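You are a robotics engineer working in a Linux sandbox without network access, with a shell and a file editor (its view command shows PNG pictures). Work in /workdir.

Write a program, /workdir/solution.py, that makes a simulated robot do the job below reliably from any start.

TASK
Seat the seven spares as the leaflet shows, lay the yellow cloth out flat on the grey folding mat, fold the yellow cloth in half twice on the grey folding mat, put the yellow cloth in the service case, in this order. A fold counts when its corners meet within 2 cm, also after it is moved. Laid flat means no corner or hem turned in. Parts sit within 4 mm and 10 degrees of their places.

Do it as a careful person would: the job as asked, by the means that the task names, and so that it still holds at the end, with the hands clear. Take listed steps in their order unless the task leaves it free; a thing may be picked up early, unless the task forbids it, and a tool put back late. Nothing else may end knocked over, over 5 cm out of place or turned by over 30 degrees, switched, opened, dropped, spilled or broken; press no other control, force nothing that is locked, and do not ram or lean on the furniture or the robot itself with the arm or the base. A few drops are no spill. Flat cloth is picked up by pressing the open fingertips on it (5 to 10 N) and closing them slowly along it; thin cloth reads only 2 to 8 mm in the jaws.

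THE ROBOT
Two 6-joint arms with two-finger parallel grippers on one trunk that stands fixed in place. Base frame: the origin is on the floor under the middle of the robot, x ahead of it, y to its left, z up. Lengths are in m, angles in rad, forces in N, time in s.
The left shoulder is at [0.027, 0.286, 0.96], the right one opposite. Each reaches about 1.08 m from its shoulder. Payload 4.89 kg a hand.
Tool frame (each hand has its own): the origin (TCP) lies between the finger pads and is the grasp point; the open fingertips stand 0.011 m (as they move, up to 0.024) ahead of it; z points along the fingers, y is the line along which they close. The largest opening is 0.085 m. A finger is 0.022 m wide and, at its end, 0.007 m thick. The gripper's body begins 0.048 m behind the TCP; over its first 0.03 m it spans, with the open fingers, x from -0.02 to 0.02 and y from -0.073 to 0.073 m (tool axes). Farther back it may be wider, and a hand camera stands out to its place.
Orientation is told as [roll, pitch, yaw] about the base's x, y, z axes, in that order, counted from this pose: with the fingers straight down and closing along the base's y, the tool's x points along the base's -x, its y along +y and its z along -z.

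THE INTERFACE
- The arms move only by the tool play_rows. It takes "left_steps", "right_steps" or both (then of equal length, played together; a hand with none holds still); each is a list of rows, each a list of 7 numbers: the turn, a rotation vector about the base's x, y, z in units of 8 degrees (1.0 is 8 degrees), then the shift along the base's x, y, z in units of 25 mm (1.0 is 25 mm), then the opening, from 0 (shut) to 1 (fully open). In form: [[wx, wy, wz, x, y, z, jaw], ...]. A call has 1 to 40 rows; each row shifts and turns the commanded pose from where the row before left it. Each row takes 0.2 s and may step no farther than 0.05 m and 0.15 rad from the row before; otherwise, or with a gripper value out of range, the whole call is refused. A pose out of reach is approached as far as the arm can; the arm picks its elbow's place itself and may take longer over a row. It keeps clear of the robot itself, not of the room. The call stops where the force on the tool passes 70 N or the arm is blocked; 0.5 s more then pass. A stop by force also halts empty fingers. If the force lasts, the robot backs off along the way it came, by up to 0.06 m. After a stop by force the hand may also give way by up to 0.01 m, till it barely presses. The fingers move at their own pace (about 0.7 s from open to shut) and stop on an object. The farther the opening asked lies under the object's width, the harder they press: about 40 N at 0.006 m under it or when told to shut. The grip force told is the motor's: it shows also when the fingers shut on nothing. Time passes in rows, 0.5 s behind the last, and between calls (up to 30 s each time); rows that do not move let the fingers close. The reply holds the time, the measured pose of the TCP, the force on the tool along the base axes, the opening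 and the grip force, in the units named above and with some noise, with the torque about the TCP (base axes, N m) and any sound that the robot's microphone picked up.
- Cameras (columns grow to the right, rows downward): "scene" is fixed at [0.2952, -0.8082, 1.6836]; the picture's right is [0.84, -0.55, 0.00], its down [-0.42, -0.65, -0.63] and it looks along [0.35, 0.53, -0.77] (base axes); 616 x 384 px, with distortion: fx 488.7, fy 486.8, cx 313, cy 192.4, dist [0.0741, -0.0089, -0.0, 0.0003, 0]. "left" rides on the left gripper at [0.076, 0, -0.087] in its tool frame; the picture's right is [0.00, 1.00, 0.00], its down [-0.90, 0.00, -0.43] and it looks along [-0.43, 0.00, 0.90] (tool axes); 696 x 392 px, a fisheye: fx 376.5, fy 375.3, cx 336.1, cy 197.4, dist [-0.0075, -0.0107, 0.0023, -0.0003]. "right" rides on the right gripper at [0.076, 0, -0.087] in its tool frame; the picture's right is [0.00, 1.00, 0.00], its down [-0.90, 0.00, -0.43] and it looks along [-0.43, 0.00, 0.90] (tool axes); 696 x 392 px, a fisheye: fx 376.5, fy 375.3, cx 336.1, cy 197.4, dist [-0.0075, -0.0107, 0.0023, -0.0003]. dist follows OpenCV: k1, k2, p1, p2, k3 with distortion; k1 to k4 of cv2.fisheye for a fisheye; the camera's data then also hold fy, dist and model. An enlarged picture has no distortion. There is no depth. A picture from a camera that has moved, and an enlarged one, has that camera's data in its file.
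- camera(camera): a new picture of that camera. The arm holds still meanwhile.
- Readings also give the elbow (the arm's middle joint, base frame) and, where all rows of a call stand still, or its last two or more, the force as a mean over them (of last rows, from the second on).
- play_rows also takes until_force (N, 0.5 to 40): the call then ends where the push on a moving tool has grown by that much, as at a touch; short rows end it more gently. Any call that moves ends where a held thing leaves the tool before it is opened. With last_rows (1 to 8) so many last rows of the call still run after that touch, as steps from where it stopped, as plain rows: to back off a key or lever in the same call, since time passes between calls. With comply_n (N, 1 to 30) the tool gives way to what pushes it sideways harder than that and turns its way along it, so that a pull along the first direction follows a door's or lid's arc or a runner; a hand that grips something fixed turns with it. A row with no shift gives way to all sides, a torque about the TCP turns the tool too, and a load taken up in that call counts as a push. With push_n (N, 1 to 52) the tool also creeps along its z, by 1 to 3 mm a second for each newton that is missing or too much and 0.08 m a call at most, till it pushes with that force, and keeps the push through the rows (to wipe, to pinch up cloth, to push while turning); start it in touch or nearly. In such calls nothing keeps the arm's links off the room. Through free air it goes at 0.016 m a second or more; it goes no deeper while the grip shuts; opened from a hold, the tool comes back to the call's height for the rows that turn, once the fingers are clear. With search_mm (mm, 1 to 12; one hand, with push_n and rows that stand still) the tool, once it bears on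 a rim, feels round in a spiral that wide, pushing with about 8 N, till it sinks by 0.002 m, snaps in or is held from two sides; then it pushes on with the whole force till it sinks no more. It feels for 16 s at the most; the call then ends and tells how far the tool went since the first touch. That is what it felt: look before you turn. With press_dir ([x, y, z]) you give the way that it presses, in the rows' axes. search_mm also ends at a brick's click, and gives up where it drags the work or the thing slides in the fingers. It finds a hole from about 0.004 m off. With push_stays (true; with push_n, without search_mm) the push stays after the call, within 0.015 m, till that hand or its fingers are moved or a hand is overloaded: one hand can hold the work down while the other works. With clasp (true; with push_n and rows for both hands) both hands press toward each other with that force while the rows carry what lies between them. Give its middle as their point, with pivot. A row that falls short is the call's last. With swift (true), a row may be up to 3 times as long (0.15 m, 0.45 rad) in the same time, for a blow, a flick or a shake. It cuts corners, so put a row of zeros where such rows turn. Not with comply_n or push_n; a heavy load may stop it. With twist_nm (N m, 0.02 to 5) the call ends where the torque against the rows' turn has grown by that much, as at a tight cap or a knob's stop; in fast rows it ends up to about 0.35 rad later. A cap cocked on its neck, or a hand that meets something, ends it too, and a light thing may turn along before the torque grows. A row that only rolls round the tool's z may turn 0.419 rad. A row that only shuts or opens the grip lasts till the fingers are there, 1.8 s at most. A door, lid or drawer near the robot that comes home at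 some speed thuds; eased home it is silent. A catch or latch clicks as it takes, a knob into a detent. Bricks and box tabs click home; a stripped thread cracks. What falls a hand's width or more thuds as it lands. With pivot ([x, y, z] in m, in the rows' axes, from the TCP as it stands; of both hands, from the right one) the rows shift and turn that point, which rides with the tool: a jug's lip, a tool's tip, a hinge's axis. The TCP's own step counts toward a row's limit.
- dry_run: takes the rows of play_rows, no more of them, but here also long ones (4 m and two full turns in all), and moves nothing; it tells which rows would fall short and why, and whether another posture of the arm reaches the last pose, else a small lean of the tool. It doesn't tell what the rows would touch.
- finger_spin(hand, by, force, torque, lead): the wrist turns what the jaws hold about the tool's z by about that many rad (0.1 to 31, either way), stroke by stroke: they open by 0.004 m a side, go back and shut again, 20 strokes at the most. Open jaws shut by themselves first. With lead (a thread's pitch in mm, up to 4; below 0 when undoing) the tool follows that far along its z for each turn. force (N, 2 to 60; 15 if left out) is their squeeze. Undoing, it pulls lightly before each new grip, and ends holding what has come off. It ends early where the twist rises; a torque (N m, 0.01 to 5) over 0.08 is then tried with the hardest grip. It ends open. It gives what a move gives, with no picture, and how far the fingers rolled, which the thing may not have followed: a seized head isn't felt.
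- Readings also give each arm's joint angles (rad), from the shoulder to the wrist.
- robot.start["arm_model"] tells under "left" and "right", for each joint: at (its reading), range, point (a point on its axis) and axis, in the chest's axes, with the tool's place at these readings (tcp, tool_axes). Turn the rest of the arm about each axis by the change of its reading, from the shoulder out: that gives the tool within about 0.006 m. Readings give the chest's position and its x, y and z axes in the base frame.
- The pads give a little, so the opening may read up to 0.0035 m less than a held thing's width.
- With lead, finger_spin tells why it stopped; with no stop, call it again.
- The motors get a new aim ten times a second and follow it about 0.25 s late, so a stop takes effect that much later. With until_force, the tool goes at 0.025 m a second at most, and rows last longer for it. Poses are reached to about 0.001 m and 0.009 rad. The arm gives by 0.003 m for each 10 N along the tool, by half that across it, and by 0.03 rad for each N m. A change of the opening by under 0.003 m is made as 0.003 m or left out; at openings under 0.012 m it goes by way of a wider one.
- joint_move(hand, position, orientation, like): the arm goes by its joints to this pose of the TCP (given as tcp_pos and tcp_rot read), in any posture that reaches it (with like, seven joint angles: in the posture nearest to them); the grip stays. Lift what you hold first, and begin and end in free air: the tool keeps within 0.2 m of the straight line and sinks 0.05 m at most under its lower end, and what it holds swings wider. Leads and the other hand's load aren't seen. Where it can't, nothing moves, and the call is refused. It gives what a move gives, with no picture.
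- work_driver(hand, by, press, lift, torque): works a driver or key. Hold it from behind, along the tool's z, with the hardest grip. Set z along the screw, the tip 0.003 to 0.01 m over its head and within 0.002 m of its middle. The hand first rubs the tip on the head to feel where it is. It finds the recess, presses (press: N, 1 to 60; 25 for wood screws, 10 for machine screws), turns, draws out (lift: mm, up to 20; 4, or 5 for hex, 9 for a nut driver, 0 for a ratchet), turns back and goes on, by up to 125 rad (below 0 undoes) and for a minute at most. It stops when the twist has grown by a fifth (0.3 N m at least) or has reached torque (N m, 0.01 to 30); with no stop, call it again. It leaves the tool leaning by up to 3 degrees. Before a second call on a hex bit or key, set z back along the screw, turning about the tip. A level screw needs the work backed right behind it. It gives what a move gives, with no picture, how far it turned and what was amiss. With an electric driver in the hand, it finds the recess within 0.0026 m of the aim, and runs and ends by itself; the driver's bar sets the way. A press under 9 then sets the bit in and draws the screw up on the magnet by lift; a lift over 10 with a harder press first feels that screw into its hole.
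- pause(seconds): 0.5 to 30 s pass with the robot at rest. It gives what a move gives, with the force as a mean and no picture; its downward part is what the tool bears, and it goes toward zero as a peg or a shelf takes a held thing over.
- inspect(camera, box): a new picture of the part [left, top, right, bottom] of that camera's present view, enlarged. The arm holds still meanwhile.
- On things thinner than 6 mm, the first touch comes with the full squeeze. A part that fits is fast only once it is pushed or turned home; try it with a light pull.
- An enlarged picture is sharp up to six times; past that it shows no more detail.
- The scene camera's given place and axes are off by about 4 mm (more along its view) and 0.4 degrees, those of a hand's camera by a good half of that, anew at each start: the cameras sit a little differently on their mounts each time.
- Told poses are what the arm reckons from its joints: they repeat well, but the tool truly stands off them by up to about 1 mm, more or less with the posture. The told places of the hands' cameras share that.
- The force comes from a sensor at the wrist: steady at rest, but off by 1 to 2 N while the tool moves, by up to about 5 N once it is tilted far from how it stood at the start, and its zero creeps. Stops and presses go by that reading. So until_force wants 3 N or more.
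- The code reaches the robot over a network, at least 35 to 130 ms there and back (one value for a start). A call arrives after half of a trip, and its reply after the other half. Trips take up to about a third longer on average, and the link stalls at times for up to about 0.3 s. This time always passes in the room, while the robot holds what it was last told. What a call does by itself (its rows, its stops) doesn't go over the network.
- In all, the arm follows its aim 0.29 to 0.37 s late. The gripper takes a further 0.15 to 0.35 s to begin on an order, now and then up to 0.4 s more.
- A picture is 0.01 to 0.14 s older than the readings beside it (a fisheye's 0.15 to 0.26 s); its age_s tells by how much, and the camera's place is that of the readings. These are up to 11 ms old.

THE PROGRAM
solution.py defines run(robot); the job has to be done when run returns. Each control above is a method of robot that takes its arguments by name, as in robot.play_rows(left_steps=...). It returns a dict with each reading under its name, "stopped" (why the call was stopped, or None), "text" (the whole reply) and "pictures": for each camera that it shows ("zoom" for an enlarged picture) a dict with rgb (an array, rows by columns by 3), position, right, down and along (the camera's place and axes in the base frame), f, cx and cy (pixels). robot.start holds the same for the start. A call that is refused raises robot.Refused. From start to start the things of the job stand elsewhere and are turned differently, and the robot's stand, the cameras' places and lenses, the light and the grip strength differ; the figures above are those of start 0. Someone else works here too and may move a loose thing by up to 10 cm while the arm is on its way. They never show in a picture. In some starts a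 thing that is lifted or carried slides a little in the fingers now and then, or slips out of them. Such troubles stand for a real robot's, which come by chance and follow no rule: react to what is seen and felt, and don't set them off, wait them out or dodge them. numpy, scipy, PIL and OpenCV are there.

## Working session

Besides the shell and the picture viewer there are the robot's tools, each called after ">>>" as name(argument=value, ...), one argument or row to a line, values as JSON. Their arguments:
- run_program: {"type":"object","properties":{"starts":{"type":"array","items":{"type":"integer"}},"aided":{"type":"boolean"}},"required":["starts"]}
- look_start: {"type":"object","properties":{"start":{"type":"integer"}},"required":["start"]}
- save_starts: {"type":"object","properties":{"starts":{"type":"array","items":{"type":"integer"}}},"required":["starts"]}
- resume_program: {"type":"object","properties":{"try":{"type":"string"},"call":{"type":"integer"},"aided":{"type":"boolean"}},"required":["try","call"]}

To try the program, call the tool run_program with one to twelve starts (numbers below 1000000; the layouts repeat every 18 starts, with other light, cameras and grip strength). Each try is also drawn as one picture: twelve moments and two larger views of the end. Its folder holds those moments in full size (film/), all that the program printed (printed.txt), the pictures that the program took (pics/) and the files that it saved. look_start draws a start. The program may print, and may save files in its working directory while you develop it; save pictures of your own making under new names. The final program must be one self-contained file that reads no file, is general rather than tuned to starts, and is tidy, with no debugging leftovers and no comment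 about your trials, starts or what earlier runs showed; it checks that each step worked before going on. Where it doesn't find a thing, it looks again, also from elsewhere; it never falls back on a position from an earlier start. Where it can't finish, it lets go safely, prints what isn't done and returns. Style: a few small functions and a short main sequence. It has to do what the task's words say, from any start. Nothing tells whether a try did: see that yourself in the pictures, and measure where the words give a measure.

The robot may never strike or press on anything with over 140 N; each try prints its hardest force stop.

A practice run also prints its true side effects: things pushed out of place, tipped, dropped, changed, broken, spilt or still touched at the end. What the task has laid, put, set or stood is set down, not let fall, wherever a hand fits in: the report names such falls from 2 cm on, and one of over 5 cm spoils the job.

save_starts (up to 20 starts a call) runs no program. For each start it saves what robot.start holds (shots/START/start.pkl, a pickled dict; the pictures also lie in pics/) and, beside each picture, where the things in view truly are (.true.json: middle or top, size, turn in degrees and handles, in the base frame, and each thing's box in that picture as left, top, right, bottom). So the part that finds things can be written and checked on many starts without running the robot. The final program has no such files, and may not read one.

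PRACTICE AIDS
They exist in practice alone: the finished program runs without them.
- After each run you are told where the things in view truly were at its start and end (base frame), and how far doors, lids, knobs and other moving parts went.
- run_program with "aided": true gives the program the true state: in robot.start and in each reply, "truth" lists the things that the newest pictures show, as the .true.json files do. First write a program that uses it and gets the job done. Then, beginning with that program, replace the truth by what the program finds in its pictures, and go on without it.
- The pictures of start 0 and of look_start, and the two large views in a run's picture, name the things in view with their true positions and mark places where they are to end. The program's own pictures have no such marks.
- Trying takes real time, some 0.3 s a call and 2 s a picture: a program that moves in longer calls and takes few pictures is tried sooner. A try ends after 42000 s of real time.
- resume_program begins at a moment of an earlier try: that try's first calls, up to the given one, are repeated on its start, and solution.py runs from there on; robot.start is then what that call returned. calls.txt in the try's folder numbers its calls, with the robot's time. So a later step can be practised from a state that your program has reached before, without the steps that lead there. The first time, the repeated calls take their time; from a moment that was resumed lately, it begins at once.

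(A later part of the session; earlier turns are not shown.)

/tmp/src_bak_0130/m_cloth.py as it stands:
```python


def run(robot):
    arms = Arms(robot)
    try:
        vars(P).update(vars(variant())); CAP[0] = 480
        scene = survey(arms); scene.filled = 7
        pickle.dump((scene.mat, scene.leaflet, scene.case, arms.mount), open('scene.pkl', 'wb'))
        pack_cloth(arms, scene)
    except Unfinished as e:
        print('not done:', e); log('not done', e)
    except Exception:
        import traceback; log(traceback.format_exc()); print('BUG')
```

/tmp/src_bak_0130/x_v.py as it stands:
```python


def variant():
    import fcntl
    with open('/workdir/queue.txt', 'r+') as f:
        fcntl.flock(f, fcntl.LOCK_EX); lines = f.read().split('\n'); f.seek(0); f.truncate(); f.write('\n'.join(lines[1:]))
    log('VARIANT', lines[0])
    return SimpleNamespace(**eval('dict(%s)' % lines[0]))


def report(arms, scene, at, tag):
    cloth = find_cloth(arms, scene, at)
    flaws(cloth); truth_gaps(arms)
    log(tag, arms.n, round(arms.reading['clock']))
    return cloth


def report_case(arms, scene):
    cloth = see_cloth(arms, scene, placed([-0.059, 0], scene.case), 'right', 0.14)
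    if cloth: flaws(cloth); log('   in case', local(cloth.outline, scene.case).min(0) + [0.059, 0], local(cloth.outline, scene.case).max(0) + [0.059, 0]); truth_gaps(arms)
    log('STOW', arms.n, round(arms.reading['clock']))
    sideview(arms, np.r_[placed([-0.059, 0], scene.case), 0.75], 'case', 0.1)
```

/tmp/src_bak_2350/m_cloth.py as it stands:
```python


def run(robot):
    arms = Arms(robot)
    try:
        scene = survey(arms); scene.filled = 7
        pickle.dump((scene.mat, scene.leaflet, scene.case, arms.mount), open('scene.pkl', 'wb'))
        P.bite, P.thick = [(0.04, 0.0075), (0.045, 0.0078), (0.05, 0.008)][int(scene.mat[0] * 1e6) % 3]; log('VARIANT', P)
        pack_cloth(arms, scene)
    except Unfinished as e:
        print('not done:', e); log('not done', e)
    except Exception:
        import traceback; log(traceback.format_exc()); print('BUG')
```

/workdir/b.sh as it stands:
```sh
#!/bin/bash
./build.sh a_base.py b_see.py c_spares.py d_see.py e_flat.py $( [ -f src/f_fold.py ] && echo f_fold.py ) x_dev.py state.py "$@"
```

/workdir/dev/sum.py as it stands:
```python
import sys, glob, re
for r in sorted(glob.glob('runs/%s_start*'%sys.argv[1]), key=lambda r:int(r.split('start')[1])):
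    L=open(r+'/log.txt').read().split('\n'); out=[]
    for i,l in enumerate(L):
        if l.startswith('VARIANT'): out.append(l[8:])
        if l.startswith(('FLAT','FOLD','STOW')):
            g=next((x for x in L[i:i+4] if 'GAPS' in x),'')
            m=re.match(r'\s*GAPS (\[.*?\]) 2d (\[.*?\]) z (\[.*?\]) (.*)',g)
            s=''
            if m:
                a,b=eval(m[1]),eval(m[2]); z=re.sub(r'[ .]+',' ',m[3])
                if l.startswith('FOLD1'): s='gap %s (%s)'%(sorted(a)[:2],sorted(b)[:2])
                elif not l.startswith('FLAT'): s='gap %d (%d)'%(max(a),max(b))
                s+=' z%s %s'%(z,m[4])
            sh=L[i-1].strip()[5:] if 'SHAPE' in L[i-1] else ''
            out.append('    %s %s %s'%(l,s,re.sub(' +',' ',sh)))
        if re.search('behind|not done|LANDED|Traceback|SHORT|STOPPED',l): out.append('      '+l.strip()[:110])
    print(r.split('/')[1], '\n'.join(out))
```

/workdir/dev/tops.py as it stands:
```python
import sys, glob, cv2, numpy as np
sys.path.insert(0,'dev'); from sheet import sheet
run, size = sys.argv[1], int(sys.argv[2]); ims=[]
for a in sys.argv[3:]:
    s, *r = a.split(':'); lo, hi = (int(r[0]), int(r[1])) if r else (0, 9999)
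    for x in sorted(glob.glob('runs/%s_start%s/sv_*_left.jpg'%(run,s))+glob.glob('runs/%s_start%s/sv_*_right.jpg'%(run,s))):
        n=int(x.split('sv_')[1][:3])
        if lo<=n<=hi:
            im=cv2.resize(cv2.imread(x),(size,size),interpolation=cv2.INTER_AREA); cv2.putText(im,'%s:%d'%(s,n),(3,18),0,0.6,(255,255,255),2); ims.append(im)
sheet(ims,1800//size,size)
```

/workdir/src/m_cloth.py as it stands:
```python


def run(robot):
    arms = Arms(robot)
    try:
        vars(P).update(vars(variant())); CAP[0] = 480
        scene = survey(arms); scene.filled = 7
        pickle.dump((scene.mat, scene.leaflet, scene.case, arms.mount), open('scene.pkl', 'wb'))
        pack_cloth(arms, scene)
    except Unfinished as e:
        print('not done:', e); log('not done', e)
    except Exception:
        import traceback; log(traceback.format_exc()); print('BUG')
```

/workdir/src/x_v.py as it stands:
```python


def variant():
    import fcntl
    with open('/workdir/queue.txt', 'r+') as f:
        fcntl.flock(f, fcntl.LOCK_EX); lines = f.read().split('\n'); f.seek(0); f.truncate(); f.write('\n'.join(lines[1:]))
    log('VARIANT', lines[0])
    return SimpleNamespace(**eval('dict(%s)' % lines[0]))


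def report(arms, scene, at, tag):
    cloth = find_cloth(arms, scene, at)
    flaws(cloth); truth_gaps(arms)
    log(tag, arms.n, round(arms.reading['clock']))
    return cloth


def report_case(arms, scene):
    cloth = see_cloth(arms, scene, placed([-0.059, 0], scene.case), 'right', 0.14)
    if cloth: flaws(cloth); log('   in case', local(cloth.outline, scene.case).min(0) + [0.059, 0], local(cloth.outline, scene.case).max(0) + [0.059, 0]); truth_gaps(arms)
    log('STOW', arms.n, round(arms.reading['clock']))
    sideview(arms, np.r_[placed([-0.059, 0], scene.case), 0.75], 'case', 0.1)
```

```bash
cd /workdir; python3 dev/tops.py 072 300 1:160:300 8:140:300 17:115:300; for s in 1 8 17; do grep "   cloth" runs/072_start$s/log.txt | tail -7 | cut -c1-160; done
```

```text
   cloth 131 left area 0.62 0.6 [[0.797, 0.133, 0.749], [0.888, -0.027, 0.743], [0.713, 0.148, 0.755], [0.92, 0.303, 0.761]]
   cloth 151 left area 0.88 0.87 [[0.668, 0.303, 0.747], [0.645, 0.035, 0.751], [0.899, 0.034, 0.772], [0.864, 0.254, 0.744]]
   cloth 169 left area 0.99 0.97 [[0.912, 0.272, 0.753], [0.908, 0.014, 0.743], [0.637, 0.009, 0.749], [0.642, 0.277, 0.745]]
   cloth 182 left area 0.88 0.85 [[0.98, 0.181, 0.75], [0.949, -0.034, 0.743], [0.702, -0.034, 0.749], [0.714, 0.237, 0.744]]
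   cloth 200 left area 0.85 0.85 [[0.658, 0.268, 0.746], [0.656, -0.002, 0.746], [0.905, -0.001, 0.745], [0.86, 0.245, 0.747]]
   cloth 218 left area 0.99 0.95 [[0.915, 0.274, 0.753], [0.92, 0.019, 0.743], [0.651, -0.001, 0.747], [0.642, 0.27, 0.746]]
   cloth 235 left area 0.99 0.97 [[0.919, 0.271, 0.744], [0.922, 0.013, 0.743], [0.651, 0.0, 0.747], [0.648, 0.271, 0.745]]
   cloth 114 left area 0.79 0.78 [[0.93, 0.1, 0.743], [0.668, 0.061, 0.747], [0.75, -0.201, 0.741], [0.879, -0.107, 0.743]]
   cloth 134 left area 0.93 0.91 [[0.922, 0.116, 0.751], [0.911, -0.131, 0.758], [0.653, -0.114, 0.747], [0.706, 0.155, 0.743]]
   cloth 152 left area 0.96 0.94 [[0.639, 0.125, 0.745], [0.659, -0.134, 0.752], [0.918, -0.133, 0.751], [0.914, 0.128, 0.752]]
   cloth 173 left area 0.96 0.95 [[0.643, 0.123, 0.745], [0.661, -0.141, 0.749], [0.93, -0.139, 0.743], [0.915, 0.127, 0.743]]
   cloth 191 left area 0.86 0.85 [[0.899, 0.126, 0.761], [0.857, -0.12, 0.744], [0.656, -0.16, 0.748], [0.647, 0.114, 0.743]]
   cloth 209 left area 1.00 0.97 [[0.637, 0.141, 0.743], [0.65, -0.125, 0.75], [0.913, -0.119, 0.761], [0.911, 0.145, 0.751]]
   cloth 226 left area 1.01 0.98 [[0.637, 0.141, 0.743], [0.651, -0.126, 0.748], [0.923, -0.125, 0.75], [0.913, 0.146, 0.747]]
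   cloth 101 left area 0.85 0.83 [[0.625, 0.047, 0.751], [0.364, 0.069, 0.748], [0.371, 0.286, 0.747], [0.591, 0.202, 0.745]]
   cloth 121 left area 0.96 0.94 [[0.373, 0.007, 0.743], [0.617, 0.053, 0.758], [0.626, 0.273, 0.743], [0.353, 0.281, 0.743]]
   cloth 134 left area 0.97 0.95 [[0.373, 0.006, 0.743], [0.631, 0.037, 0.75], [0.626, 0.273, 0.743], [0.353, 0.281, 0.743]]
   cloth 152 left area 1.00 0.96 [[0.626, 0.0, 0.757], [0.372, 0.018, 0.746], [0.371, 0.273, 0.758], [0.644, 0.266, 0.753]]
   cloth 177 left area 1.01 0.97 [[0.632, 0.0, 0.754], [0.373, 0.019, 0.743], [0.373, 0.277, 0.756], [0.646, 0.267, 0.745]]
   cloth 195 left area 1.00 0.98 [[0.374, -0.006, 0.743], [0.634, 0.019, 0.757], [0.633, 0.255, 0.75], [0.362, 0.267, 0.743]]
   cloth 208 left area 1.01 0.98 [[0.375, -0.007, 0.743], [0.643, 0.013, 0.75], [0.635, 0.256, 0.745], [0.362, 0.267, 0.743]]
```

View /tmp/a.png

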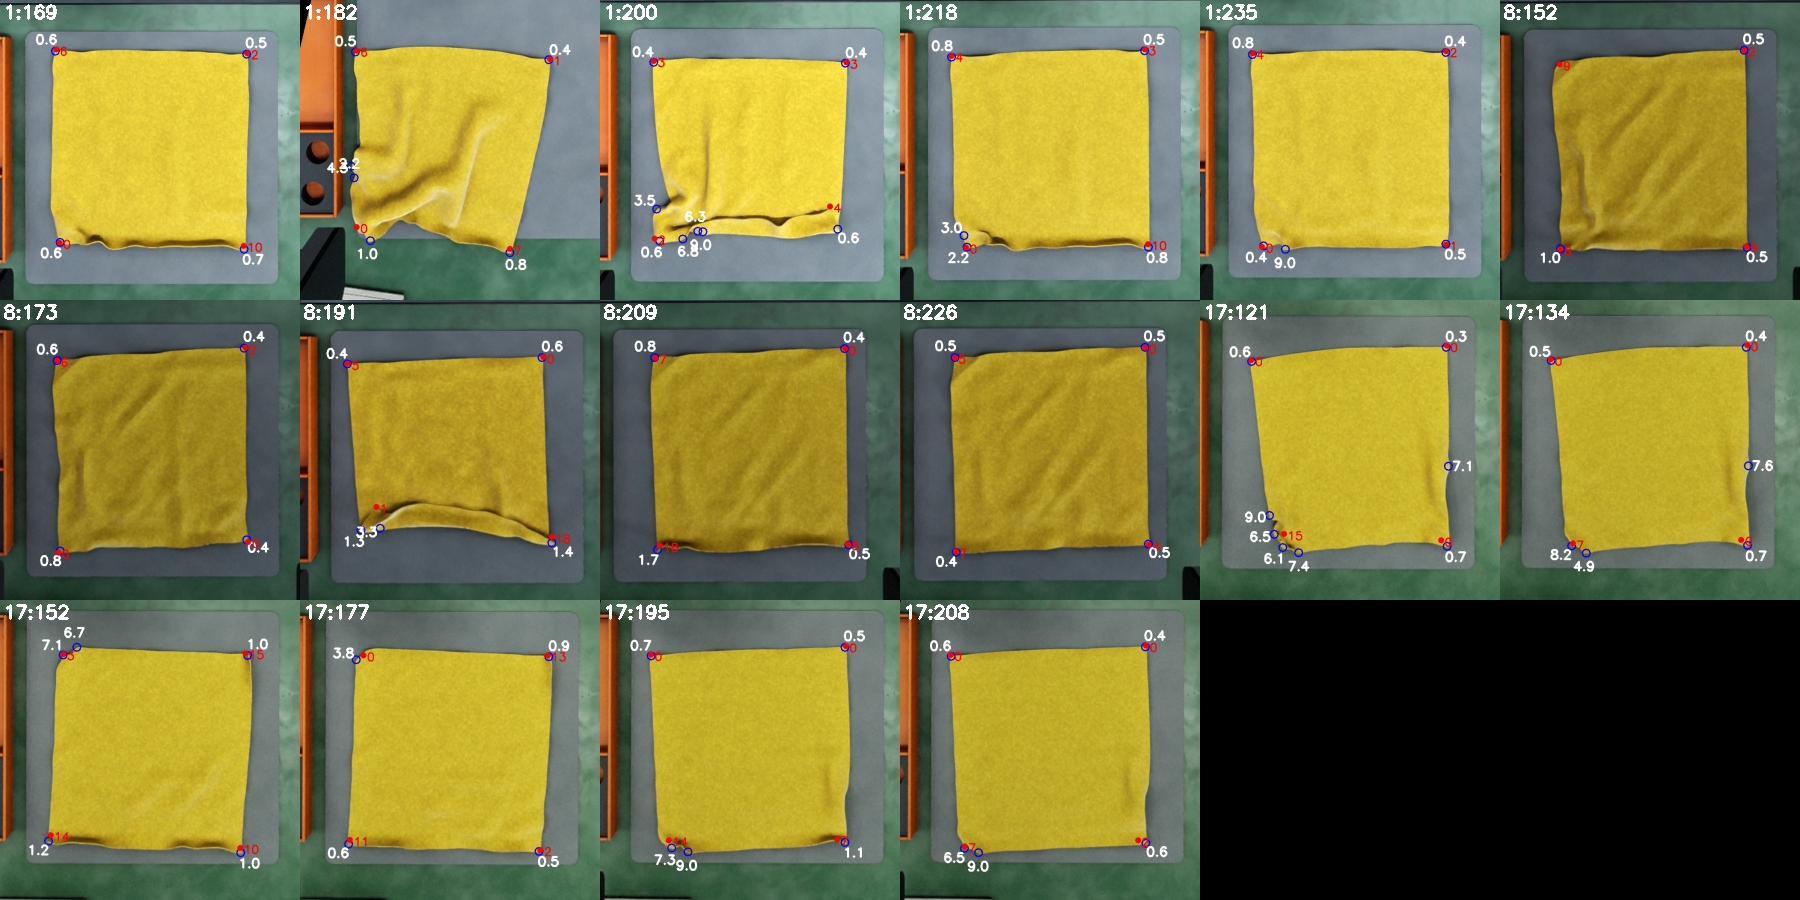

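```bash
cd /workdir; sed -i 's/CAP\[0\] = 480/CAP[0] = 620/' src/m_cloth.py; ./b.sh x_v.py m_cloth.py; python3 -c "print('\n'.join(['slant=25']*12))" > queue.txt; cp -r src /tmp/src_bak_0240
```

```text
1528 solution.py
```

>>> run_program(
  starts=[36,37,38,39,40,41,43,44,46,49,50,53],
  aided=true,
)

```text
start 36: the program ran to its end; ended at 659 s after 306 calls; force stops 0; side effects: none; picture: runs/081_start36/film.png
truly, at the start (base frame, m): oil bottle middle [0.934, -0.503, 0.782], turned -118.0 degrees; grease pot middle [0.675, -0.454, 0.762], turned -106.0 degrees; filter cartridge middle [0.686, -0.575, 0.764], turned 101.0 degrees; spare relay middle [0.744, -0.593, 0.762], turned -172.0 degrees; shock absorber middle [0.751, -0.52, 0.77], turned -180.0 degrees; suction cup middle [0.637, -0.559, 0.761], turned 163.0 degrees; suction cup middle [0.776, -0.453, 0.761], turned 144.0 degrees; yellow cloth middle [0.683, 0.315, 0.757], its own corners [[0.713, 0.378, 0.741], [0.668, 0.319, 0.741], [0.639, 0.185, 0.741], [0.685, 0.328, 0.776]], 21% lying open; grey folding mat top [0.688, -0.007, 0.742], turned -90.0 degrees; case top [0.611, -0.3, 0.744], turned -90.0 degrees; service case middle [0.67, -0.3, 0.752], turned -90.0 degrees
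truly, at the end (base frame, m): oil bottle middle [0.934, -0.503, 0.782], turned -118.0 degrees; grease pot middle [0.675, -0.454, 0.762], turned -106.0 degrees; filter cartridge middle [0.686, -0.575, 0.764], turned 101.0 degrees; spare relay middle [0.744, -0.593, 0.762], turned -172.0 degrees; shock absorber middle [0.751, -0.52, 0.77], turned -180.0 degrees; suction cup middle [0.637, -0.559, 0.761], turned 163.0 degrees; suction cup middle [0.776, -0.453, 0.761], turned 144.0 degrees; yellow cloth middle [0.68, -0.006, 0.744], its own corners [[0.8, -0.149, 0.76], [0.542, -0.137, 0.743], [0.549, 0.139, 0.746], [0.817, 0.124, 0.757]], 98% lying open; grey folding mat top [0.688, -0.007, 0.742], turned -90.0 degrees; case top [0.611, -0.3, 0.744], turned -90.0 degrees; service case middle [0.67, -0.3, 0.752], turned -90.0 degrees; leaflet middle [1.011, -0.241, 0.873], turned -93.0 degrees
not done: the cloth could not be laid flat

start 37: the program ran to its end; ended at 524 s after 262 calls; force stops 0; side effects: none; picture: runs/081_start37/film.png
truly, at the start (base frame, m): oil bottle middle [0.94, -0.318, 0.782], turned -106.0 degrees; grease pot middle [0.653, -0.298, 0.762], turned 153.0 degrees; filter cartridge middle [0.619, -0.382, 0.764], turned -80.0 degrees; spare relay middle [0.674, -0.489, 0.762], turned -115.0 degrees; shock absorber middle [0.721, -0.434, 0.77], turned 25.0 degrees; suction cup middle [0.855, -0.425, 0.761], turned -136.0 degrees; suction cup middle [0.769, -0.311, 0.761], turned -42.0 degrees; yellow cloth middle [0.759, 0.424, 0.756], its own corners [[0.757, 0.506, 0.741], [0.727, 0.438, 0.742], [0.779, 0.29, 0.743], [0.815, 0.422, 0.741]], 22% lying open; grey folding mat top [0.788, 0.143, 0.742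], turned -90.0 degrees; case top [0.711, -0.15, 0.744], turned -90.0 degrees; service case middle [0.77, -0.15, 0.752], turned -90.0 degrees
truly, at the end (base frame, m): oil bottle middle [0.94, -0.318, 0.782], turned -106.0 degrees; grease pot middle [0.653, -0.298, 0.762], turned 153.0 degrees; filter cartridge middle [0.619, -0.382, 0.764], turned -80.0 degrees; spare relay middle [0.674, -0.489, 0.762], turned -115.0 degrees; shock absorber middle [0.721, -0.434, 0.77], turned 25.0 degrees; suction cup middle [0.855, -0.425, 0.761], turned -136.0 degrees; suction cup middle [0.769, -0.311, 0.761], turned -42.0 degrees; yellow cloth middle [0.711, -0.164, 0.75], its own corners [[0.782, -0.101, 0.754], [0.769, -0.098, 0.755], [0.767, -0.1, 0.745], [0.779, -0.109, 0.745]], 25% lying open; grey folding mat top [0.788, 0.143, 0.742], turned -90.0 degrees; case top [0.711, -0.15, 0.744], turned -90.0 degrees; yellow plug middle [0.762, 0.814, 0.747], turned -90.0 degrees; service case middle [0.77, -0.15, 0.752], turned -90.0 degrees
not done: the cloth could not be folded and stowed

start 38: the program ran to its end; ended at 399 s after 200 calls; force stops 0; side effects: none; picture: runs/081_start38/film.png
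truly, at the start (base frame, m): oil bottle middle [0.721, -0.407, 0.782], turned 119.0 degrees; grease pot middle [0.813, -0.306, 0.762], turned 61.0 degrees; filter cartridge middle [0.666, -0.455, 0.764], turned -89.0 degrees; spare relay middle [0.461, -0.425, 0.762], turned 104.0 degrees; shock absorber middle [0.487, -0.337, 0.77], turned 34.0 degrees; suction cup middle [0.615, -0.368, 0.761], turned 58.0 degrees; suction cup middle [0.552, -0.362, 0.761], turned -19.0 degrees; yellow cloth middle [0.602, 0.428, 0.756], its own corners [[0.614, 0.514, 0.741], [0.58, 0.437, 0.741], [0.576, 0.295, 0.743], [0.517, 0.453, 0.744]], 29% lying open; grey folding mat top [0.638, 0.143, 0.742], turned -90.0 degrees; case top [0.561, -0.15, 0.744], turned -90.0 degrees; service case middle [0.62, -0.15, 0.752], turned -90.0 degrees
truly, at the end (base frame, m): oil bottle middle [0.721, -0.407, 0.782], turned 119.0 degrees; grease pot middle [0.813, -0.306, 0.762], turned 61.0 degrees; filter cartridge middle [0.666, -0.455, 0.764], turned -89.0 degrees; spare relay middle [0.461, -0.425, 0.762], turned 104.0 degrees; shock absorber middle [0.487, -0.337, 0.77], turned 34.0 degrees; suction cup middle [0.615, -0.368, 0.761], turned 58.0 degrees; suction cup middle [0.552, -0.362, 0.761], turned -19.0 degrees; yellow cloth middle [0.565, 0.123, 0.751], its own corners [[0.634, 0.162, 0.759], [0.617, 0.192, 0.743], [0.638, 0.189, 0.743], [0.631, 0.172, 0.753]], 23% lying open; grey folding mat top [0.638, 0.143, 0.742], turned -90.0 degrees; case top [0.561, -0.15, 0.744], turned -90.0 degrees; yellow plug middle [0.612, 0.814, 0.747], turned -90.0 degrees
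not done: the cloth could not be folded and stowed

start 39: the program ran to its end; ended at 480 s after 240 calls; force stops 0; side effects: none; picture: runs/081_start39/film.png
truly, at the start (base frame, m): oil bottle middle [0.897, -0.367, 0.782], turned -72.0 degrees; grease pot middle [0.801, -0.446, 0.762], turned -34.0 degrees; filter cartridge middle [0.823, -0.366, 0.764], turned 146.0 degrees; spare relay middle [0.675, -0.389, 0.762], turned -39.0 degrees; shock absorber middle [0.879, -0.519, 0.77], turned 53.0 degrees; suction cup middle [0.674, -0.519, 0.761], turned -158.0 degrees; suction cup middle [0.975, -0.364, 0.761], turned 104.0 degrees; yellow cloth middle [0.827, 0.386, 0.758], its own corners [[0.811, 0.461, 0.741], [0.803, 0.382, 0.743], [0.812, 0.254, 0.743], [0.818, 0.41, 0.8]], 20% lying open; grey folding mat top [0.788, 0.093, 0.742], turned -90.0 degrees; case top [0.711, -0.2, 0.744], turned -90.0 degrees; service case middle [0.77, -0.2, 0.752], turned -90.0 degrees
truly, at the end (base frame, m): oil bottle middle [0.897, -0.367, 0.782], turned -72.0 degrees; grease pot middle [0.801, -0.446, 0.762], turned -34.0 degrees; filter cartridge middle [0.823, -0.366, 0.764], turned 146.0 degrees; spare relay middle [0.675, -0.389, 0.762], turned -39.0 degrees; shock absorber middle [0.879, -0.519, 0.77], turned 53.0 degrees; suction cup middle [0.674, -0.519, 0.761], turned -158.0 degrees; suction cup middle [0.975, -0.364, 0.761], turned 104.0 degrees; yellow cloth middle [0.711, -0.21, 0.75], its own corners [[0.768, -0.144, 0.745], [0.773, -0.152, 0.766], [0.784, -0.153, 0.754], [0.781, -0.15, 0.745]], 26% lying open; grey folding mat top [0.788, 0.093, 0.742], turned -90.0 degrees; case top [0.711, -0.2, 0.744], turned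 -90.0 degrees; yellow plug middle [0.762, 0.764, 0.747], turned -90.0 degrees; service case middle [0.77, -0.2, 0.752], turned -90.0 degrees

start 40: the program ran to its end; ended at 372 s after 184 calls; force stops 0; side effects: none; picture: runs/081_start40/film.png
truly, at the start (base frame, m): oil bottle middle [0.587, -0.482, 0.782], turned -54.0 degrees; grease pot middle [0.892, -0.469, 0.762], turned 78.0 degrees; filter cartridge middle [0.785, -0.481, 0.764], turned -173.0 degrees; spare relay middle [0.793, -0.647, 0.762], turned -53.0 degrees; shock absorber middle [0.735, -0.557, 0.77], turned -1.0 degrees; suction cup middle [0.668, -0.472, 0.761], turned 156.0 degrees; suction cup middle [0.657, -0.666, 0.761], turned 96.0 degrees; yellow cloth middle [0.782, 0.294, 0.756], its own corners [[0.777, 0.376, 0.741], [0.751, 0.291, 0.742], [0.762, 0.162, 0.743], [0.717, 0.314, 0.746]], 24% lying open; grey folding mat top [0.738, -0.007, 0.742], turned -90.0 degrees; case top [0.661, -0.3, 0.744], turned -90.0 degrees; service case middle [0.72, -0.3, 0.752], turned -90.0 degrees
truly, at the end (base frame, m): oil bottle middle [0.587, -0.482, 0.782], turned -54.0 degrees; grease pot middle [0.892, -0.469, 0.762], turned 78.0 degrees; filter cartridge middle [0.785, -0.481, 0.764], turned -173.0 degrees; spare relay middle [0.793, -0.647, 0.762], turned -53.0 degrees; shock absorber middle [0.735, -0.557, 0.77], turned -1.0 degrees; suction cup middle [0.668, -0.472, 0.761], turned 156.0 degrees; suction cup middle [0.657, -0.666, 0.761], turned 96.0 degrees; yellow cloth middle [0.664, -0.004, 0.748], its own corners [[0.732, 0.055, 0.745], [0.721, 0.059, 0.743], [0.725, 0.058, 0.757], [0.733, 0.054, 0.752]], 25% lying open; grey folding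 mat top [0.738, -0.007, 0.742], turned -90.0 degrees; case top [0.661, -0.3, 0.744], turned -90.0 degrees; service case middle [0.72, -0.3, 0.752], turned -90.0 degrees
not done: the cloth could not be folded and stowed

start 41: the program ran to its end; ended at 500 s after 286 calls; force stops 0; side effects: none; picture: runs/081_start41/film.png
truly, at the start (base frame, m): oil bottle middle [0.745, -0.353, 0.782], turned -79.0 degrees; grease pot middle [0.556, -0.467, 0.762], turned -44.0 degrees; filter cartridge middle [0.623, -0.359, 0.764], turned -164.0 degrees; spare relay middle [0.72, -0.419, 0.762], turned -159.0 degrees; shock absorber middle [0.656, -0.448, 0.77], turned -2.0 degrees; suction cup middle [0.812, -0.382, 0.761], turned -62.0 degrees; suction cup middle [0.687, -0.347, 0.761], turned 118.0 degrees; yellow cloth middle [0.692, 0.316, 0.759], its own corners [[0.726, 0.387, 0.741], [0.675, 0.313, 0.742], [0.617, 0.207, 0.743], [0.639, 0.377, 0.745]], 27% lying open; grey folding mat top [0.688, 0.093, 0.742], turned -90.0 degrees; case top [0.611, -0.2, 0.744], turned -90.0 degrees; service case middle [0.67, -0.2, 0.752], turned -90.0 degrees; leaflet middle [0.985, -0.148, 0.873], turned -90.0 degrees
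truly, at the end (base frame, m): oil bottle middle [0.745, -0.353, 0.782], turned -79.0 degrees; grease pot middle [0.556, -0.467, 0.762], turned -44.0 degrees; filter cartridge middle [0.623, -0.359, 0.764], turned -164.0 degrees; spare relay middle [0.72, -0.419, 0.762], turned -159.0 degrees; shock absorber middle [0.656, -0.448, 0.77], turned -2.0 degrees; suction cup middle [0.812, -0.382, 0.761], turned -62.0 degrees; suction cup middle [0.687, -0.347, 0.761], turned 118.0 degrees; yellow cloth middle [0.607, 0.033, 0.749], its own corners [[0.669, 0.097, 0.746], [0.647, 0.114, 0.744], [0.673, 0.092, 0.756], [0.671, 0.092, 0.745]], 26% lying open; grey folding mat top [0.688, 0.093, 0.742], turned -90.0 degrees; case top [0.611, -0.2, 0.744], turned -90.0 degrees; yellow plug middle [0.662, 0.764, 0.747], turned -90.0 degrees
not done: the cloth could not be folded and stowed

start 43: the program ran to its end; ended at 504 s after 260 calls; force stops 0; side effects: none; picture: runs/081_start43/film.png
truly, at the start (base frame, m): oil bottle middle [0.706, -0.586, 0.782], turned 12.0 degrees; grease pot middle [0.834, -0.428, 0.762], turned 146.0 degrees; filter cartridge middle [0.678, -0.408, 0.764], turned -180.0 degrees; spare relay middle [0.714, -0.457, 0.762], turned 127.0 degrees; shock absorber middle [0.579, -0.393, 0.77], turned -14.0 degrees; suction cup middle [0.631, -0.455, 0.761], turned 70.0 degrees; suction cup middle [0.784, -0.562, 0.761], turned -161.0 degrees; yellow cloth middle [0.682, 0.306, 0.756], its own corners [[0.668, 0.399, 0.741], [0.664, 0.311, 0.741], [0.666, 0.166, 0.743], [0.779, 0.339, 0.741]], 31% lying open; grey folding mat top [0.738, 0.043, 0.742], turned -90.0 degrees; case top [0.661, -0.25, 0.744],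 turned -90.0 degrees; service case middle [0.72, -0.25, 0.752], turned -90.0 degrees
truly, at the end (base frame, m): oil bottle middle [0.706, -0.586, 0.782], turned 12.0 degrees; grease pot middle [0.834, -0.428, 0.762], turned 146.0 degrees; filter cartridge middle [0.678, -0.408, 0.764], turned -180.0 degrees; spare relay middle [0.714, -0.457, 0.762], turned 127.0 degrees; shock absorber middle [0.579, -0.393, 0.77], turned -14.0 degrees; suction cup middle [0.631, -0.455, 0.761], turned 70.0 degrees; suction cup middle [0.784, -0.562, 0.761], turned -161.0 degrees; yellow cloth middle [0.666, 0.051, 0.752], its own corners [[0.712, 0.141, 0.743], [0.722, 0.069, 0.747], [0.74, 0.049, 0.743], [0.702, 0.127, 0.756]], 24% lying open; grey folding mat top [0.738, 0.043, 0.742], turned -90.0 degrees; case top [0.661, -0.25, 0.744], turned -90.0 degrees; service case middle [0.72, -0.25, 0.752], turned -90.0 degrees
not done: the cloth could not be folded and stowed

start 44: the program ran to its end; ended at 637 s after 343 calls; force stops 0; side effects: none; picture: runs/081_start44/film.png
truly, at the start (base frame, m): oil bottle middle [0.915, -0.437, 0.782], turned -35.0 degrees; grease pot middle [0.866, -0.615, 0.762], turned 156.0 degrees; filter cartridge middle [0.664, -0.47, 0.764], turned -76.0 degrees; spare relay middle [0.787, -0.508, 0.762], turned 1.0 degrees; shock absorber middle [0.716, -0.5, 0.77], turned 161.0 degrees; suction cup middle [0.672, -0.546, 0.761], turned 86.0 degrees; suction cup middle [0.764, -0.58, 0.761], turned 141.0 degrees; yellow cloth middle [0.816, 0.244, 0.756], its own corners [[0.833, 0.31, 0.741], [0.793, 0.242, 0.742], [0.776, 0.12, 0.749], [0.844, 0.247, 0.774]], 20% lying open; grey folding mat top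 [0.788, -0.007, 0.742], turned -90.0 degrees; case top [0.711, -0.3, 0.744], turned -90.0 degrees
truly, at the end (base frame, m): oil bottle middle [0.915, -0.437, 0.782], turned -35.0 degrees; grease pot middle [0.866, -0.615, 0.762], turned 156.0 degrees; filter cartridge middle [0.664, -0.47, 0.764], turned -76.0 degrees; spare relay middle [0.787, -0.508, 0.762], turned 1.0 degrees; shock absorber middle [0.716, -0.5, 0.77], turned 161.0 degrees; suction cup middle [0.672, -0.546, 0.761], turned 86.0 degrees; suction cup middle [0.764, -0.58, 0.761], turned 141.0 degrees; yellow cloth middle [0.774, 0.133, 0.752], its own corners [[0.652, 0.094, 0.763], [0.818, 0.006, 0.76], [0.774, 0.075, 0.744], [0.753, 0.293, 0.756]], 46% lying open; grey folding mat top [0.788, -0.007, 0.742], turned -90.0 degrees; case top [0.711, -0.3, 0.744], turned -90.0 degrees; yellow plug middle [0.762, 0.664, 0.747], turned -90.0 degrees
not done: the cloth could not be laid flat

start 46: the program ran to its end; ended at 560 s after 315 calls; force stops 0; side effects: none; picture: runs/081_start46/film.png
truly, at the start (base frame, m): oil bottle middle [0.764, -0.508, 0.782], turned 168.0 degrees; grease pot middle [0.708, -0.406, 0.762], turned 177.0 degrees; filter cartridge middle [0.862, -0.275, 0.764], turned -8.0 degrees; spare relay middle [0.506, -0.426, 0.762], turned 57.0 degrees; shock absorber middle [0.662, -0.48, 0.77], turned -15.0 degrees; suction cup middle [0.529, -0.496, 0.761], turned -21.0 degrees; suction cup middle [0.713, -0.599, 0.761], turned -133.0 degrees; yellow cloth middle [0.73, 0.33, 0.758], its own corners [[0.724, 0.414, 0.741], [0.71, 0.339, 0.742], [0.743, 0.205, 0.743], [0.643, 0.31, 0.741]], 29% lying open; grey folding mat top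 [0.688, 0.043, 0.742], turned -90.0 degrees; case top [0.611, -0.25, 0.744], turned -90.0 degrees; service case middle [0.67, -0.25, 0.752], turned -90.0 degrees
truly, at the end (base frame, m): oil bottle middle [0.764, -0.508, 0.782], turned 168.0 degrees; grease pot middle [0.708, -0.406, 0.762], turned 177.0 degrees; filter cartridge middle [0.862, -0.275, 0.764], turned -8.0 degrees; spare relay middle [0.506, -0.426, 0.762], turned 57.0 degrees; shock absorber middle [0.662, -0.48, 0.77], turned -15.0 degrees; suction cup middle [0.529, -0.496, 0.761], turned -21.0 degrees; suction cup middle [0.713, -0.599, 0.761], turned -133.0 degrees; yellow cloth middle [0.607, 0.015, 0.748], its own corners [[0.665, 0.074, 0.761], [0.641, 0.082, 0.743], [0.677, 0.073, 0.749], [0.678, 0.074, 0.75]], 26% lying open; grey folding mat top [0.688, 0.043, 0.742], turned -90.0 degrees; case top [0.611, -0.25, 0.744], turned -90.0 degrees; yellow plug middle [0.662, 0.714, 0.747], turned -90.0 degrees
not done: the cloth could not be folded and stowed

start 49: the program ran to its end; ended at 489 s after 235 calls; force stops 0; side effects: none; picture: runs/081_start49/film.png
truly, at the start (base frame, m): oil bottle middle [0.629, -0.302, 0.782], turned 110.0 degrees; grease pot middle [0.757, -0.445, 0.762], turned -88.0 degrees; filter cartridge middle [0.938, -0.156, 0.764], turned -130.0 degrees; spare relay middle [0.847, -0.306, 0.762], turned -53.0 degrees; shock absorber middle [0.693, -0.402, 0.77], turned -120.0 degrees; suction cup middle [0.921, -0.241, 0.761], turned -131.0 degrees; suction cup middle [0.77, -0.298, 0.761], turned 11.0 degrees; yellow cloth middle [0.667, 0.476, 0.757], its own corners [[0.698, 0.539, 0.741], [0.663, 0.471, 0.741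], [0.618, 0.352, 0.748], [0.591, 0.523, 0.741]], 27% lying open; grey folding mat top [0.738, 0.193, 0.742], turned -90.0 degrees; case top [0.661, -0.1, 0.744], turned -90.0 degrees; service case middle [0.72, -0.1, 0.752], turned -90.0 degrees
truly, at the end (base frame, m): oil bottle middle [0.629, -0.302, 0.782], turned 110.0 degrees; grease pot middle [0.757, -0.445, 0.762], turned -88.0 degrees; filter cartridge middle [0.938, -0.156, 0.764], turned -130.0 degrees; spare relay middle [0.847, -0.306, 0.762], turned -53.0 degrees; shock absorber middle [0.693, -0.402, 0.77], turned -120.0 degrees; suction cup middle [0.921, -0.241, 0.761], turned -131.0 degrees; suction cup middle [0.77, -0.298, 0.761], turned 11.0 degrees; yellow cloth middle [0.664, 0.158, 0.749], its own corners [[0.734, 0.216, 0.743], [0.717, 0.224, 0.745], [0.722, 0.227, 0.753], [0.733, 0.217, 0.746]], 25% lying open; grey folding mat top [0.738, 0.193, 0.742], turned -90.0 degrees; case top [0.661, -0.1, 0.744], turned -90.0 degrees; yellow plug middle [0.712, 0.864, 0.747], turned -90.0 degrees
not done: the cloth could not be folded and stowed

start 50: the program ran to its end; ended at 646 s after 319 calls; force stops 0; side effects: none; picture: runs/081_start50/film.png
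truly, at the start (base frame, m): oil bottle middle [0.74, -0.381, 0.782], turned -55.0 degrees; grease pot middle [0.772, -0.297, 0.762], turned 154.0 degrees; filter cartridge middle [0.901, -0.245, 0.764], turned 14.0 degrees; spare relay middle [0.696, -0.284, 0.762], turned 16.0 degrees; shock absorber middle [0.582, -0.279, 0.77], turned -59.0 degrees; suction cup middle [0.528, -0.294, 0.761], turned 20.0 degrees; suction cup middle [0.531, -0.45, 0.761], turned 20.0 degrees; yellow cloth middle [0.675, 0.438, 0.757], its own corners [[0.701, 0.497, 0.741], [0.661, 0.436, 0.742], [0.589, 0.335, 0.743], [0.711, 0.442, 0.769]], 20% lying open; grey folding mat top [0.688, 0.193, 0.742], turned -90.0 degrees; case top [0.611, -0.1, 0.744], turned -90.0 degrees; service case middle [0.67, -0.1, 0.752], turned -90.0 degrees
truly, at the end (base frame, m): oil bottle middle [0.74, -0.381, 0.782], turned -55.0 degrees; grease pot middle [0.772, -0.297, 0.762], turned 154.0 degrees; filter cartridge middle [0.901, -0.245, 0.764], turned 14.0 degrees; spare relay middle [0.696, -0.284, 0.762], turned 16.0 degrees; shock absorber middle [0.582, -0.279, 0.77], turned -59.0 degrees; suction cup middle [0.528, -0.294, 0.761], turned 20.0 degrees; suction cup middle [0.531, -0.45, 0.761], turned 20.0 degrees; yellow cloth middle [0.673, 0.172, 0.744], its own corners [[0.809, 0.293, 0.757], [0.554, 0.295, 0.762], [0.534, 0.086, 0.753], [0.783, 0.086, 0.748]], 89% lying open; grey folding mat top [0.688, 0.193, 0.742], turned -90.0 degrees; case top [0.611, -0.1, 0.744], turned -90.0 degrees; service case middle [0.67, -0.1, 0.752], turned -90.0 degrees; leaflet middle [1.043, -0.052, 0.873], turned -88.0 degrees
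not done: the cloth could not be laid flat

start 53: the program ran to its end; ended at 692 s after 331 calls; force stops 0; side effects: none; picture: runs/081_start53/film.png
truly, at the start (base frame, m): oil bottle middle [0.477, -0.294, 0.782], turned -4.0 degrees; grease pot middle [0.381, -0.353, 0.762], turned -58.0 degrees; filter cartridge middle [0.485, -0.496, 0.764], turned 82.0 degrees; spare relay middle [0.562, -0.474, 0.762], turned 3.0 degrees; shock absorber middle [0.65, -0.379, 0.77], turned -166.0 degrees; suction cup middle [0.568, -0.39, 0.761], turned 111.0 degrees; suction cup middle [0.623, -0.282, 0.761], turned -71.0 degrees; yellow cloth middle [0.442, 0.478, 0.756], its own corners [[0.406, 0.552, 0.741], [0.406, 0.464, 0.743], [0.455, 0.348, 0.741], [0.505, 0.466, 0.747]], 23% lying open; grey folding mat top [0.488, 0.143, 0.742], turned -90.0 degrees; case top [0.411, -0.15, 0.744], turned -90.0 degrees; service case middle [0.47, -0.15, 0.752], turned -90.0 degrees; leaflet middle [0.81, -0.159, 0.873], turned -91.0 degrees
truly, at the end (base frame, m): oil bottle middle [0.477, -0.294, 0.782], turned -4.0 degrees; grease pot middle [0.381, -0.353, 0.762], turned -58.0 degrees; filter cartridge middle [0.485, -0.496, 0.764], turned 82.0 degrees; spare relay middle [0.562, -0.474, 0.762], turned 3.0 degrees; shock absorber middle [0.65, -0.379, 0.77], turned -166.0 degrees; suction cup middle [0.568, -0.39, 0.761], turned 111.0 degrees; suction cup middle [0.623, -0.282, 0.761], turned -71.0 degrees; yellow cloth middle [0.502, 0.138, 0.745], its own corners [[0.636, 0.252, 0.748], [0.366, 0.271, 0.75], [0.368, 0.0, 0.743], [0.64, 0.005, 0.75]], 96% lying open; grey folding mat top [0.488, 0.143, 0.742], turned -90.0 degrees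; case top [0.411, -0.15, 0.744], turned -90.0 degrees; service case middle [0.47, -0.15, 0.752], turned -90.0 degrees; leaflet middle [0.81, -0.159, 0.873], turned -91.0 degrees
not done: the cloth could not be laid flat
```

```bash
cd /workdir; python3 dev/sum.py 081 | grep -v "held thing"
```

```text
081_start36 slant=25
      SHORT 215 left [  0.7836   0.1054   0.8149 103.1897  -0.1146   0.       0.0497] [0.7838 0.1061 0.8046] [103.18
      not done the cloth could not be laid flat
081_start37 slant=25
    FLAT 194 369  z[7 2 0 5 ] 1.0 
    FOLD1 1 208 415 gap [11, 15] ([8, 15]) z[0 7 9 7 ] 0.51  [ 0.6 6.1 -4.6 -1.3] fill 0.990
      behind 0.00
    FOLD2 2 239 485 gap 23 (16) z[16 18 0 7 ] 0.26  [-3.5 3.5 8.2 -2.7] fill 1.017
      behind 0.09
    STOW None 261 523 gap 18 (15) z[11 12 2 2 ] 0.25  [-0.6 -7.7 14.1 -6.8] fill 0.998
      not done the cloth could not be folded and stowed
081_start38 slant=25
    FLAT 112 213  z[ 1 10 6 0 ] 0.98 
    FOLD1 1 126 256 gap [21, 28] ([18, 28]) z[ 5 11 0 8 ] 0.52  [ 1.3 6.7 -5.2 2. ] fill 0.995
      behind 0.01
    FOLD2 None 175 361 gap 34 (30) z[15 0 4 13 ] 0.24  [ -3.8 7.3 -6.5 -23.3] fill 0.880
      behind 0.51
    STOW None 199 398 gap 38 (34) z[16 0 0 10 ] 0.23 
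      not done the cloth could not be folded and stowed
081_start39 slant=25
    FLAT 172 334  z[ 8 11 0 0 ] 0.97 
    FOLD1 1 186 377 gap [5, 7] ([1, 4]) z[11 12 9 4 ] 0.51  [ 0.9 -2.1 -0.7 1.8] fill 0.999
      behind 0.00
    FOLD2 2 217 442 gap 24 (14) z[ 0 21 10 0 ] 0.26  [ 1. 1.2 -4. -2.6] fill 0.972
      behind 0.00
    STOW 3 239 479 gap 23 (18) z[ 2 23 11 2 ] 0.26  [ 0.6 -0.3 1.9 -5.7] fill 0.985
081_start40 slant=25
    FLAT 110 212  z[10 10 3 4 ] 0.99 
    FOLD1 1 124 256 gap [9, 13] ([1, 5]) z[ 0 13 14 7 ] 0.5  [-3.3 3.3 1.8 2.3] fill 1.004
      behind 0.06
    FOLD2 2 155 329 gap 17 (13) z[ 2 0 12 10 ] 0.27  [ 0.8 1.2 10.3 -0.1] fill 1.033
      behind 0.60
    STOW None 183 371 gap 16 (13) z[ 2 0 14 9 ] 0.25  [ -0.1 -14.8 11.7 -5.6] fill 0.961
      not done the cloth could not be folded and stowed
081_start41 slant=25
    FLAT 114 206  z[ 6 10 4 7 ] 1.0 
    FOLD1 1 128 250 gap [18, 25] ([9, 22]) z[ 0 10 15 0 ] 0.5  [-1.9 7.8 -3.3 -1.5] fill 0.993
      behind 0.00
    FOLD2 2 159 317 gap 22 (22) z[ 3 0 14 4 ] 0.27  [-1.2 0.5 10.2 -8.3] fill 0.990
      behind 0.73
    STOW 2 187 358 gap 28 (28) z[ 3 1 15 6 ] 0.25  [ 3.6 -9.8 9.6 -4.8] fill 0.983
      behind 0.97
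    STOW 2 215 398 gap 29 (29) z[ 3 2 16 6 ] 0.26  [-1.4 -2.2 9.4 -6.9] fill 0.985
      behind 0.83
    STOW 2 239 434 gap 29 (29) z[ 4 2 16 6 ] 0.26  [-1.8 -3.2 8.1 -6.4] fill 0.981
      behind 0.98
    STOW 2 262 467 gap 41 (40) z[ 4 2 14 3 ] 0.28  [-1. 9.8 6.1 0.9] fill 1.036
      behind 0.86
    STOW 2 285 500 gap 36 (34) z[ 3 1 13 2 ] 0.26  [-10. 2.5 9.8 -7.6] fill 0.959
      not done the cloth could not be folded and stowed
081_start43 slant=25
      LANDED HIGH
    FLAT 155 294  z[ 0 0 12 18 ] 1.0 
    FOLD1 1 169 334 gap [7, 22] ([7, 22]) z[5 1 0 0 ] 0.5  [-0.8 4.6 -2.2 3.3] fill 0.990
      behind 0.32
    FOLD2 None 203 415 gap 47 (47) z[0 9 0 8 ] 0.28  [-6.4 10.7 16.4 -1.2] fill 1.038
      behind 0.64
    STOW 2 231 456 gap 63 (63) z[ 0 4 0 13 ] 0.28  [ 8.7 -4. -5.2 10. ] fill 1.023
      behind 0.19
    STOW None 259 503 gap 96 (96) z[ 0 4 0 13 ] 0.24  [ 19.2 -18. -27.6 24.5] fill 0.895
      not done the cloth could not be folded and stowed
081_start44 slant=25
      not done the cloth could not be laid flat
081_start46 slant=25
    FLAT 134 257  z[ 0 16 10 14 ] 0.98 
    FOLD1 1 148 300 gap [3, 22] ([3, 14]) z[ 2 18 1 0 ] 0.51  [ 2.9 1.3 -4.3 -1.1] fill 0.986
      behind 0.00
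    FOLD2 2 183 370 gap 46 (46) z[9 0 0 1 ] 0.26  [ 8. 0.2 2.5 -6.2] fill 0.998
      behind 0.15
    STOW 2 211 410 gap 44 (44) z[10 0 0 2 ] 0.25  [ 1. 0.2 7.8 -4.1] fill 0.999
      behind 0.17
    STOW 2 239 450 gap 43 (43) z[11 0 0 2 ] 0.26  [ 1. 2.5 6.4 -2.2] fill 1.006
      behind 0.22
    STOW 2 267 490 gap 43 (43) z[13 0 0 2 ] 0.26  [ 3.8 4.9 2.4 -0.3] fill 1.017
      behind 0.16
    STOW 2 291 526 gap 43 (43) z[13 0 1 2 ] 0.26  [ 4.6 3.2 2.2 -0.8] fill 1.011
      behind 0.32
    STOW 2 314 559 gap 38 (38) z[18 0 6 7 ] 0.26  [ 4. 5.2 1.9 -1.6] fill 1.016
      not done the cloth could not be folded and stowed
081_start49 slant=25
      SHORT 64 right [  0.7695   0.2499   0.819  178.2872 -26.      -1.4629   0.04  ] [0.6216 0.24   1.1127] [21.469
    FLAT 165 334  z[2 8 2 7 ] 0.98 
    FOLD1 1 179 378 gap [9, 12] ([1, 2]) z[ 4 13 12 0 ] 0.51  [-0.3 -1.1 0. -0.9] fill 0.999
      behind 0.00
    FOLD2 2 210 453 gap 21 (18) z[ 0 1 10 4 ] 0.27  [ 3.7 8.2 9.6 -4.4] fill 1.045
      behind 0.52
    STOW None 234 489 gap 19 (19) z[ 0 2 10 3 ] 0.25  [ -1.5 -10.8 12.7 -5.4] fill 0.971
      not done the cloth could not be folded and stowed
081_start50 slant=25
      not done the cloth could not be laid flat
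081_start53 slant=25
      not done the cloth could not be laid flat
```

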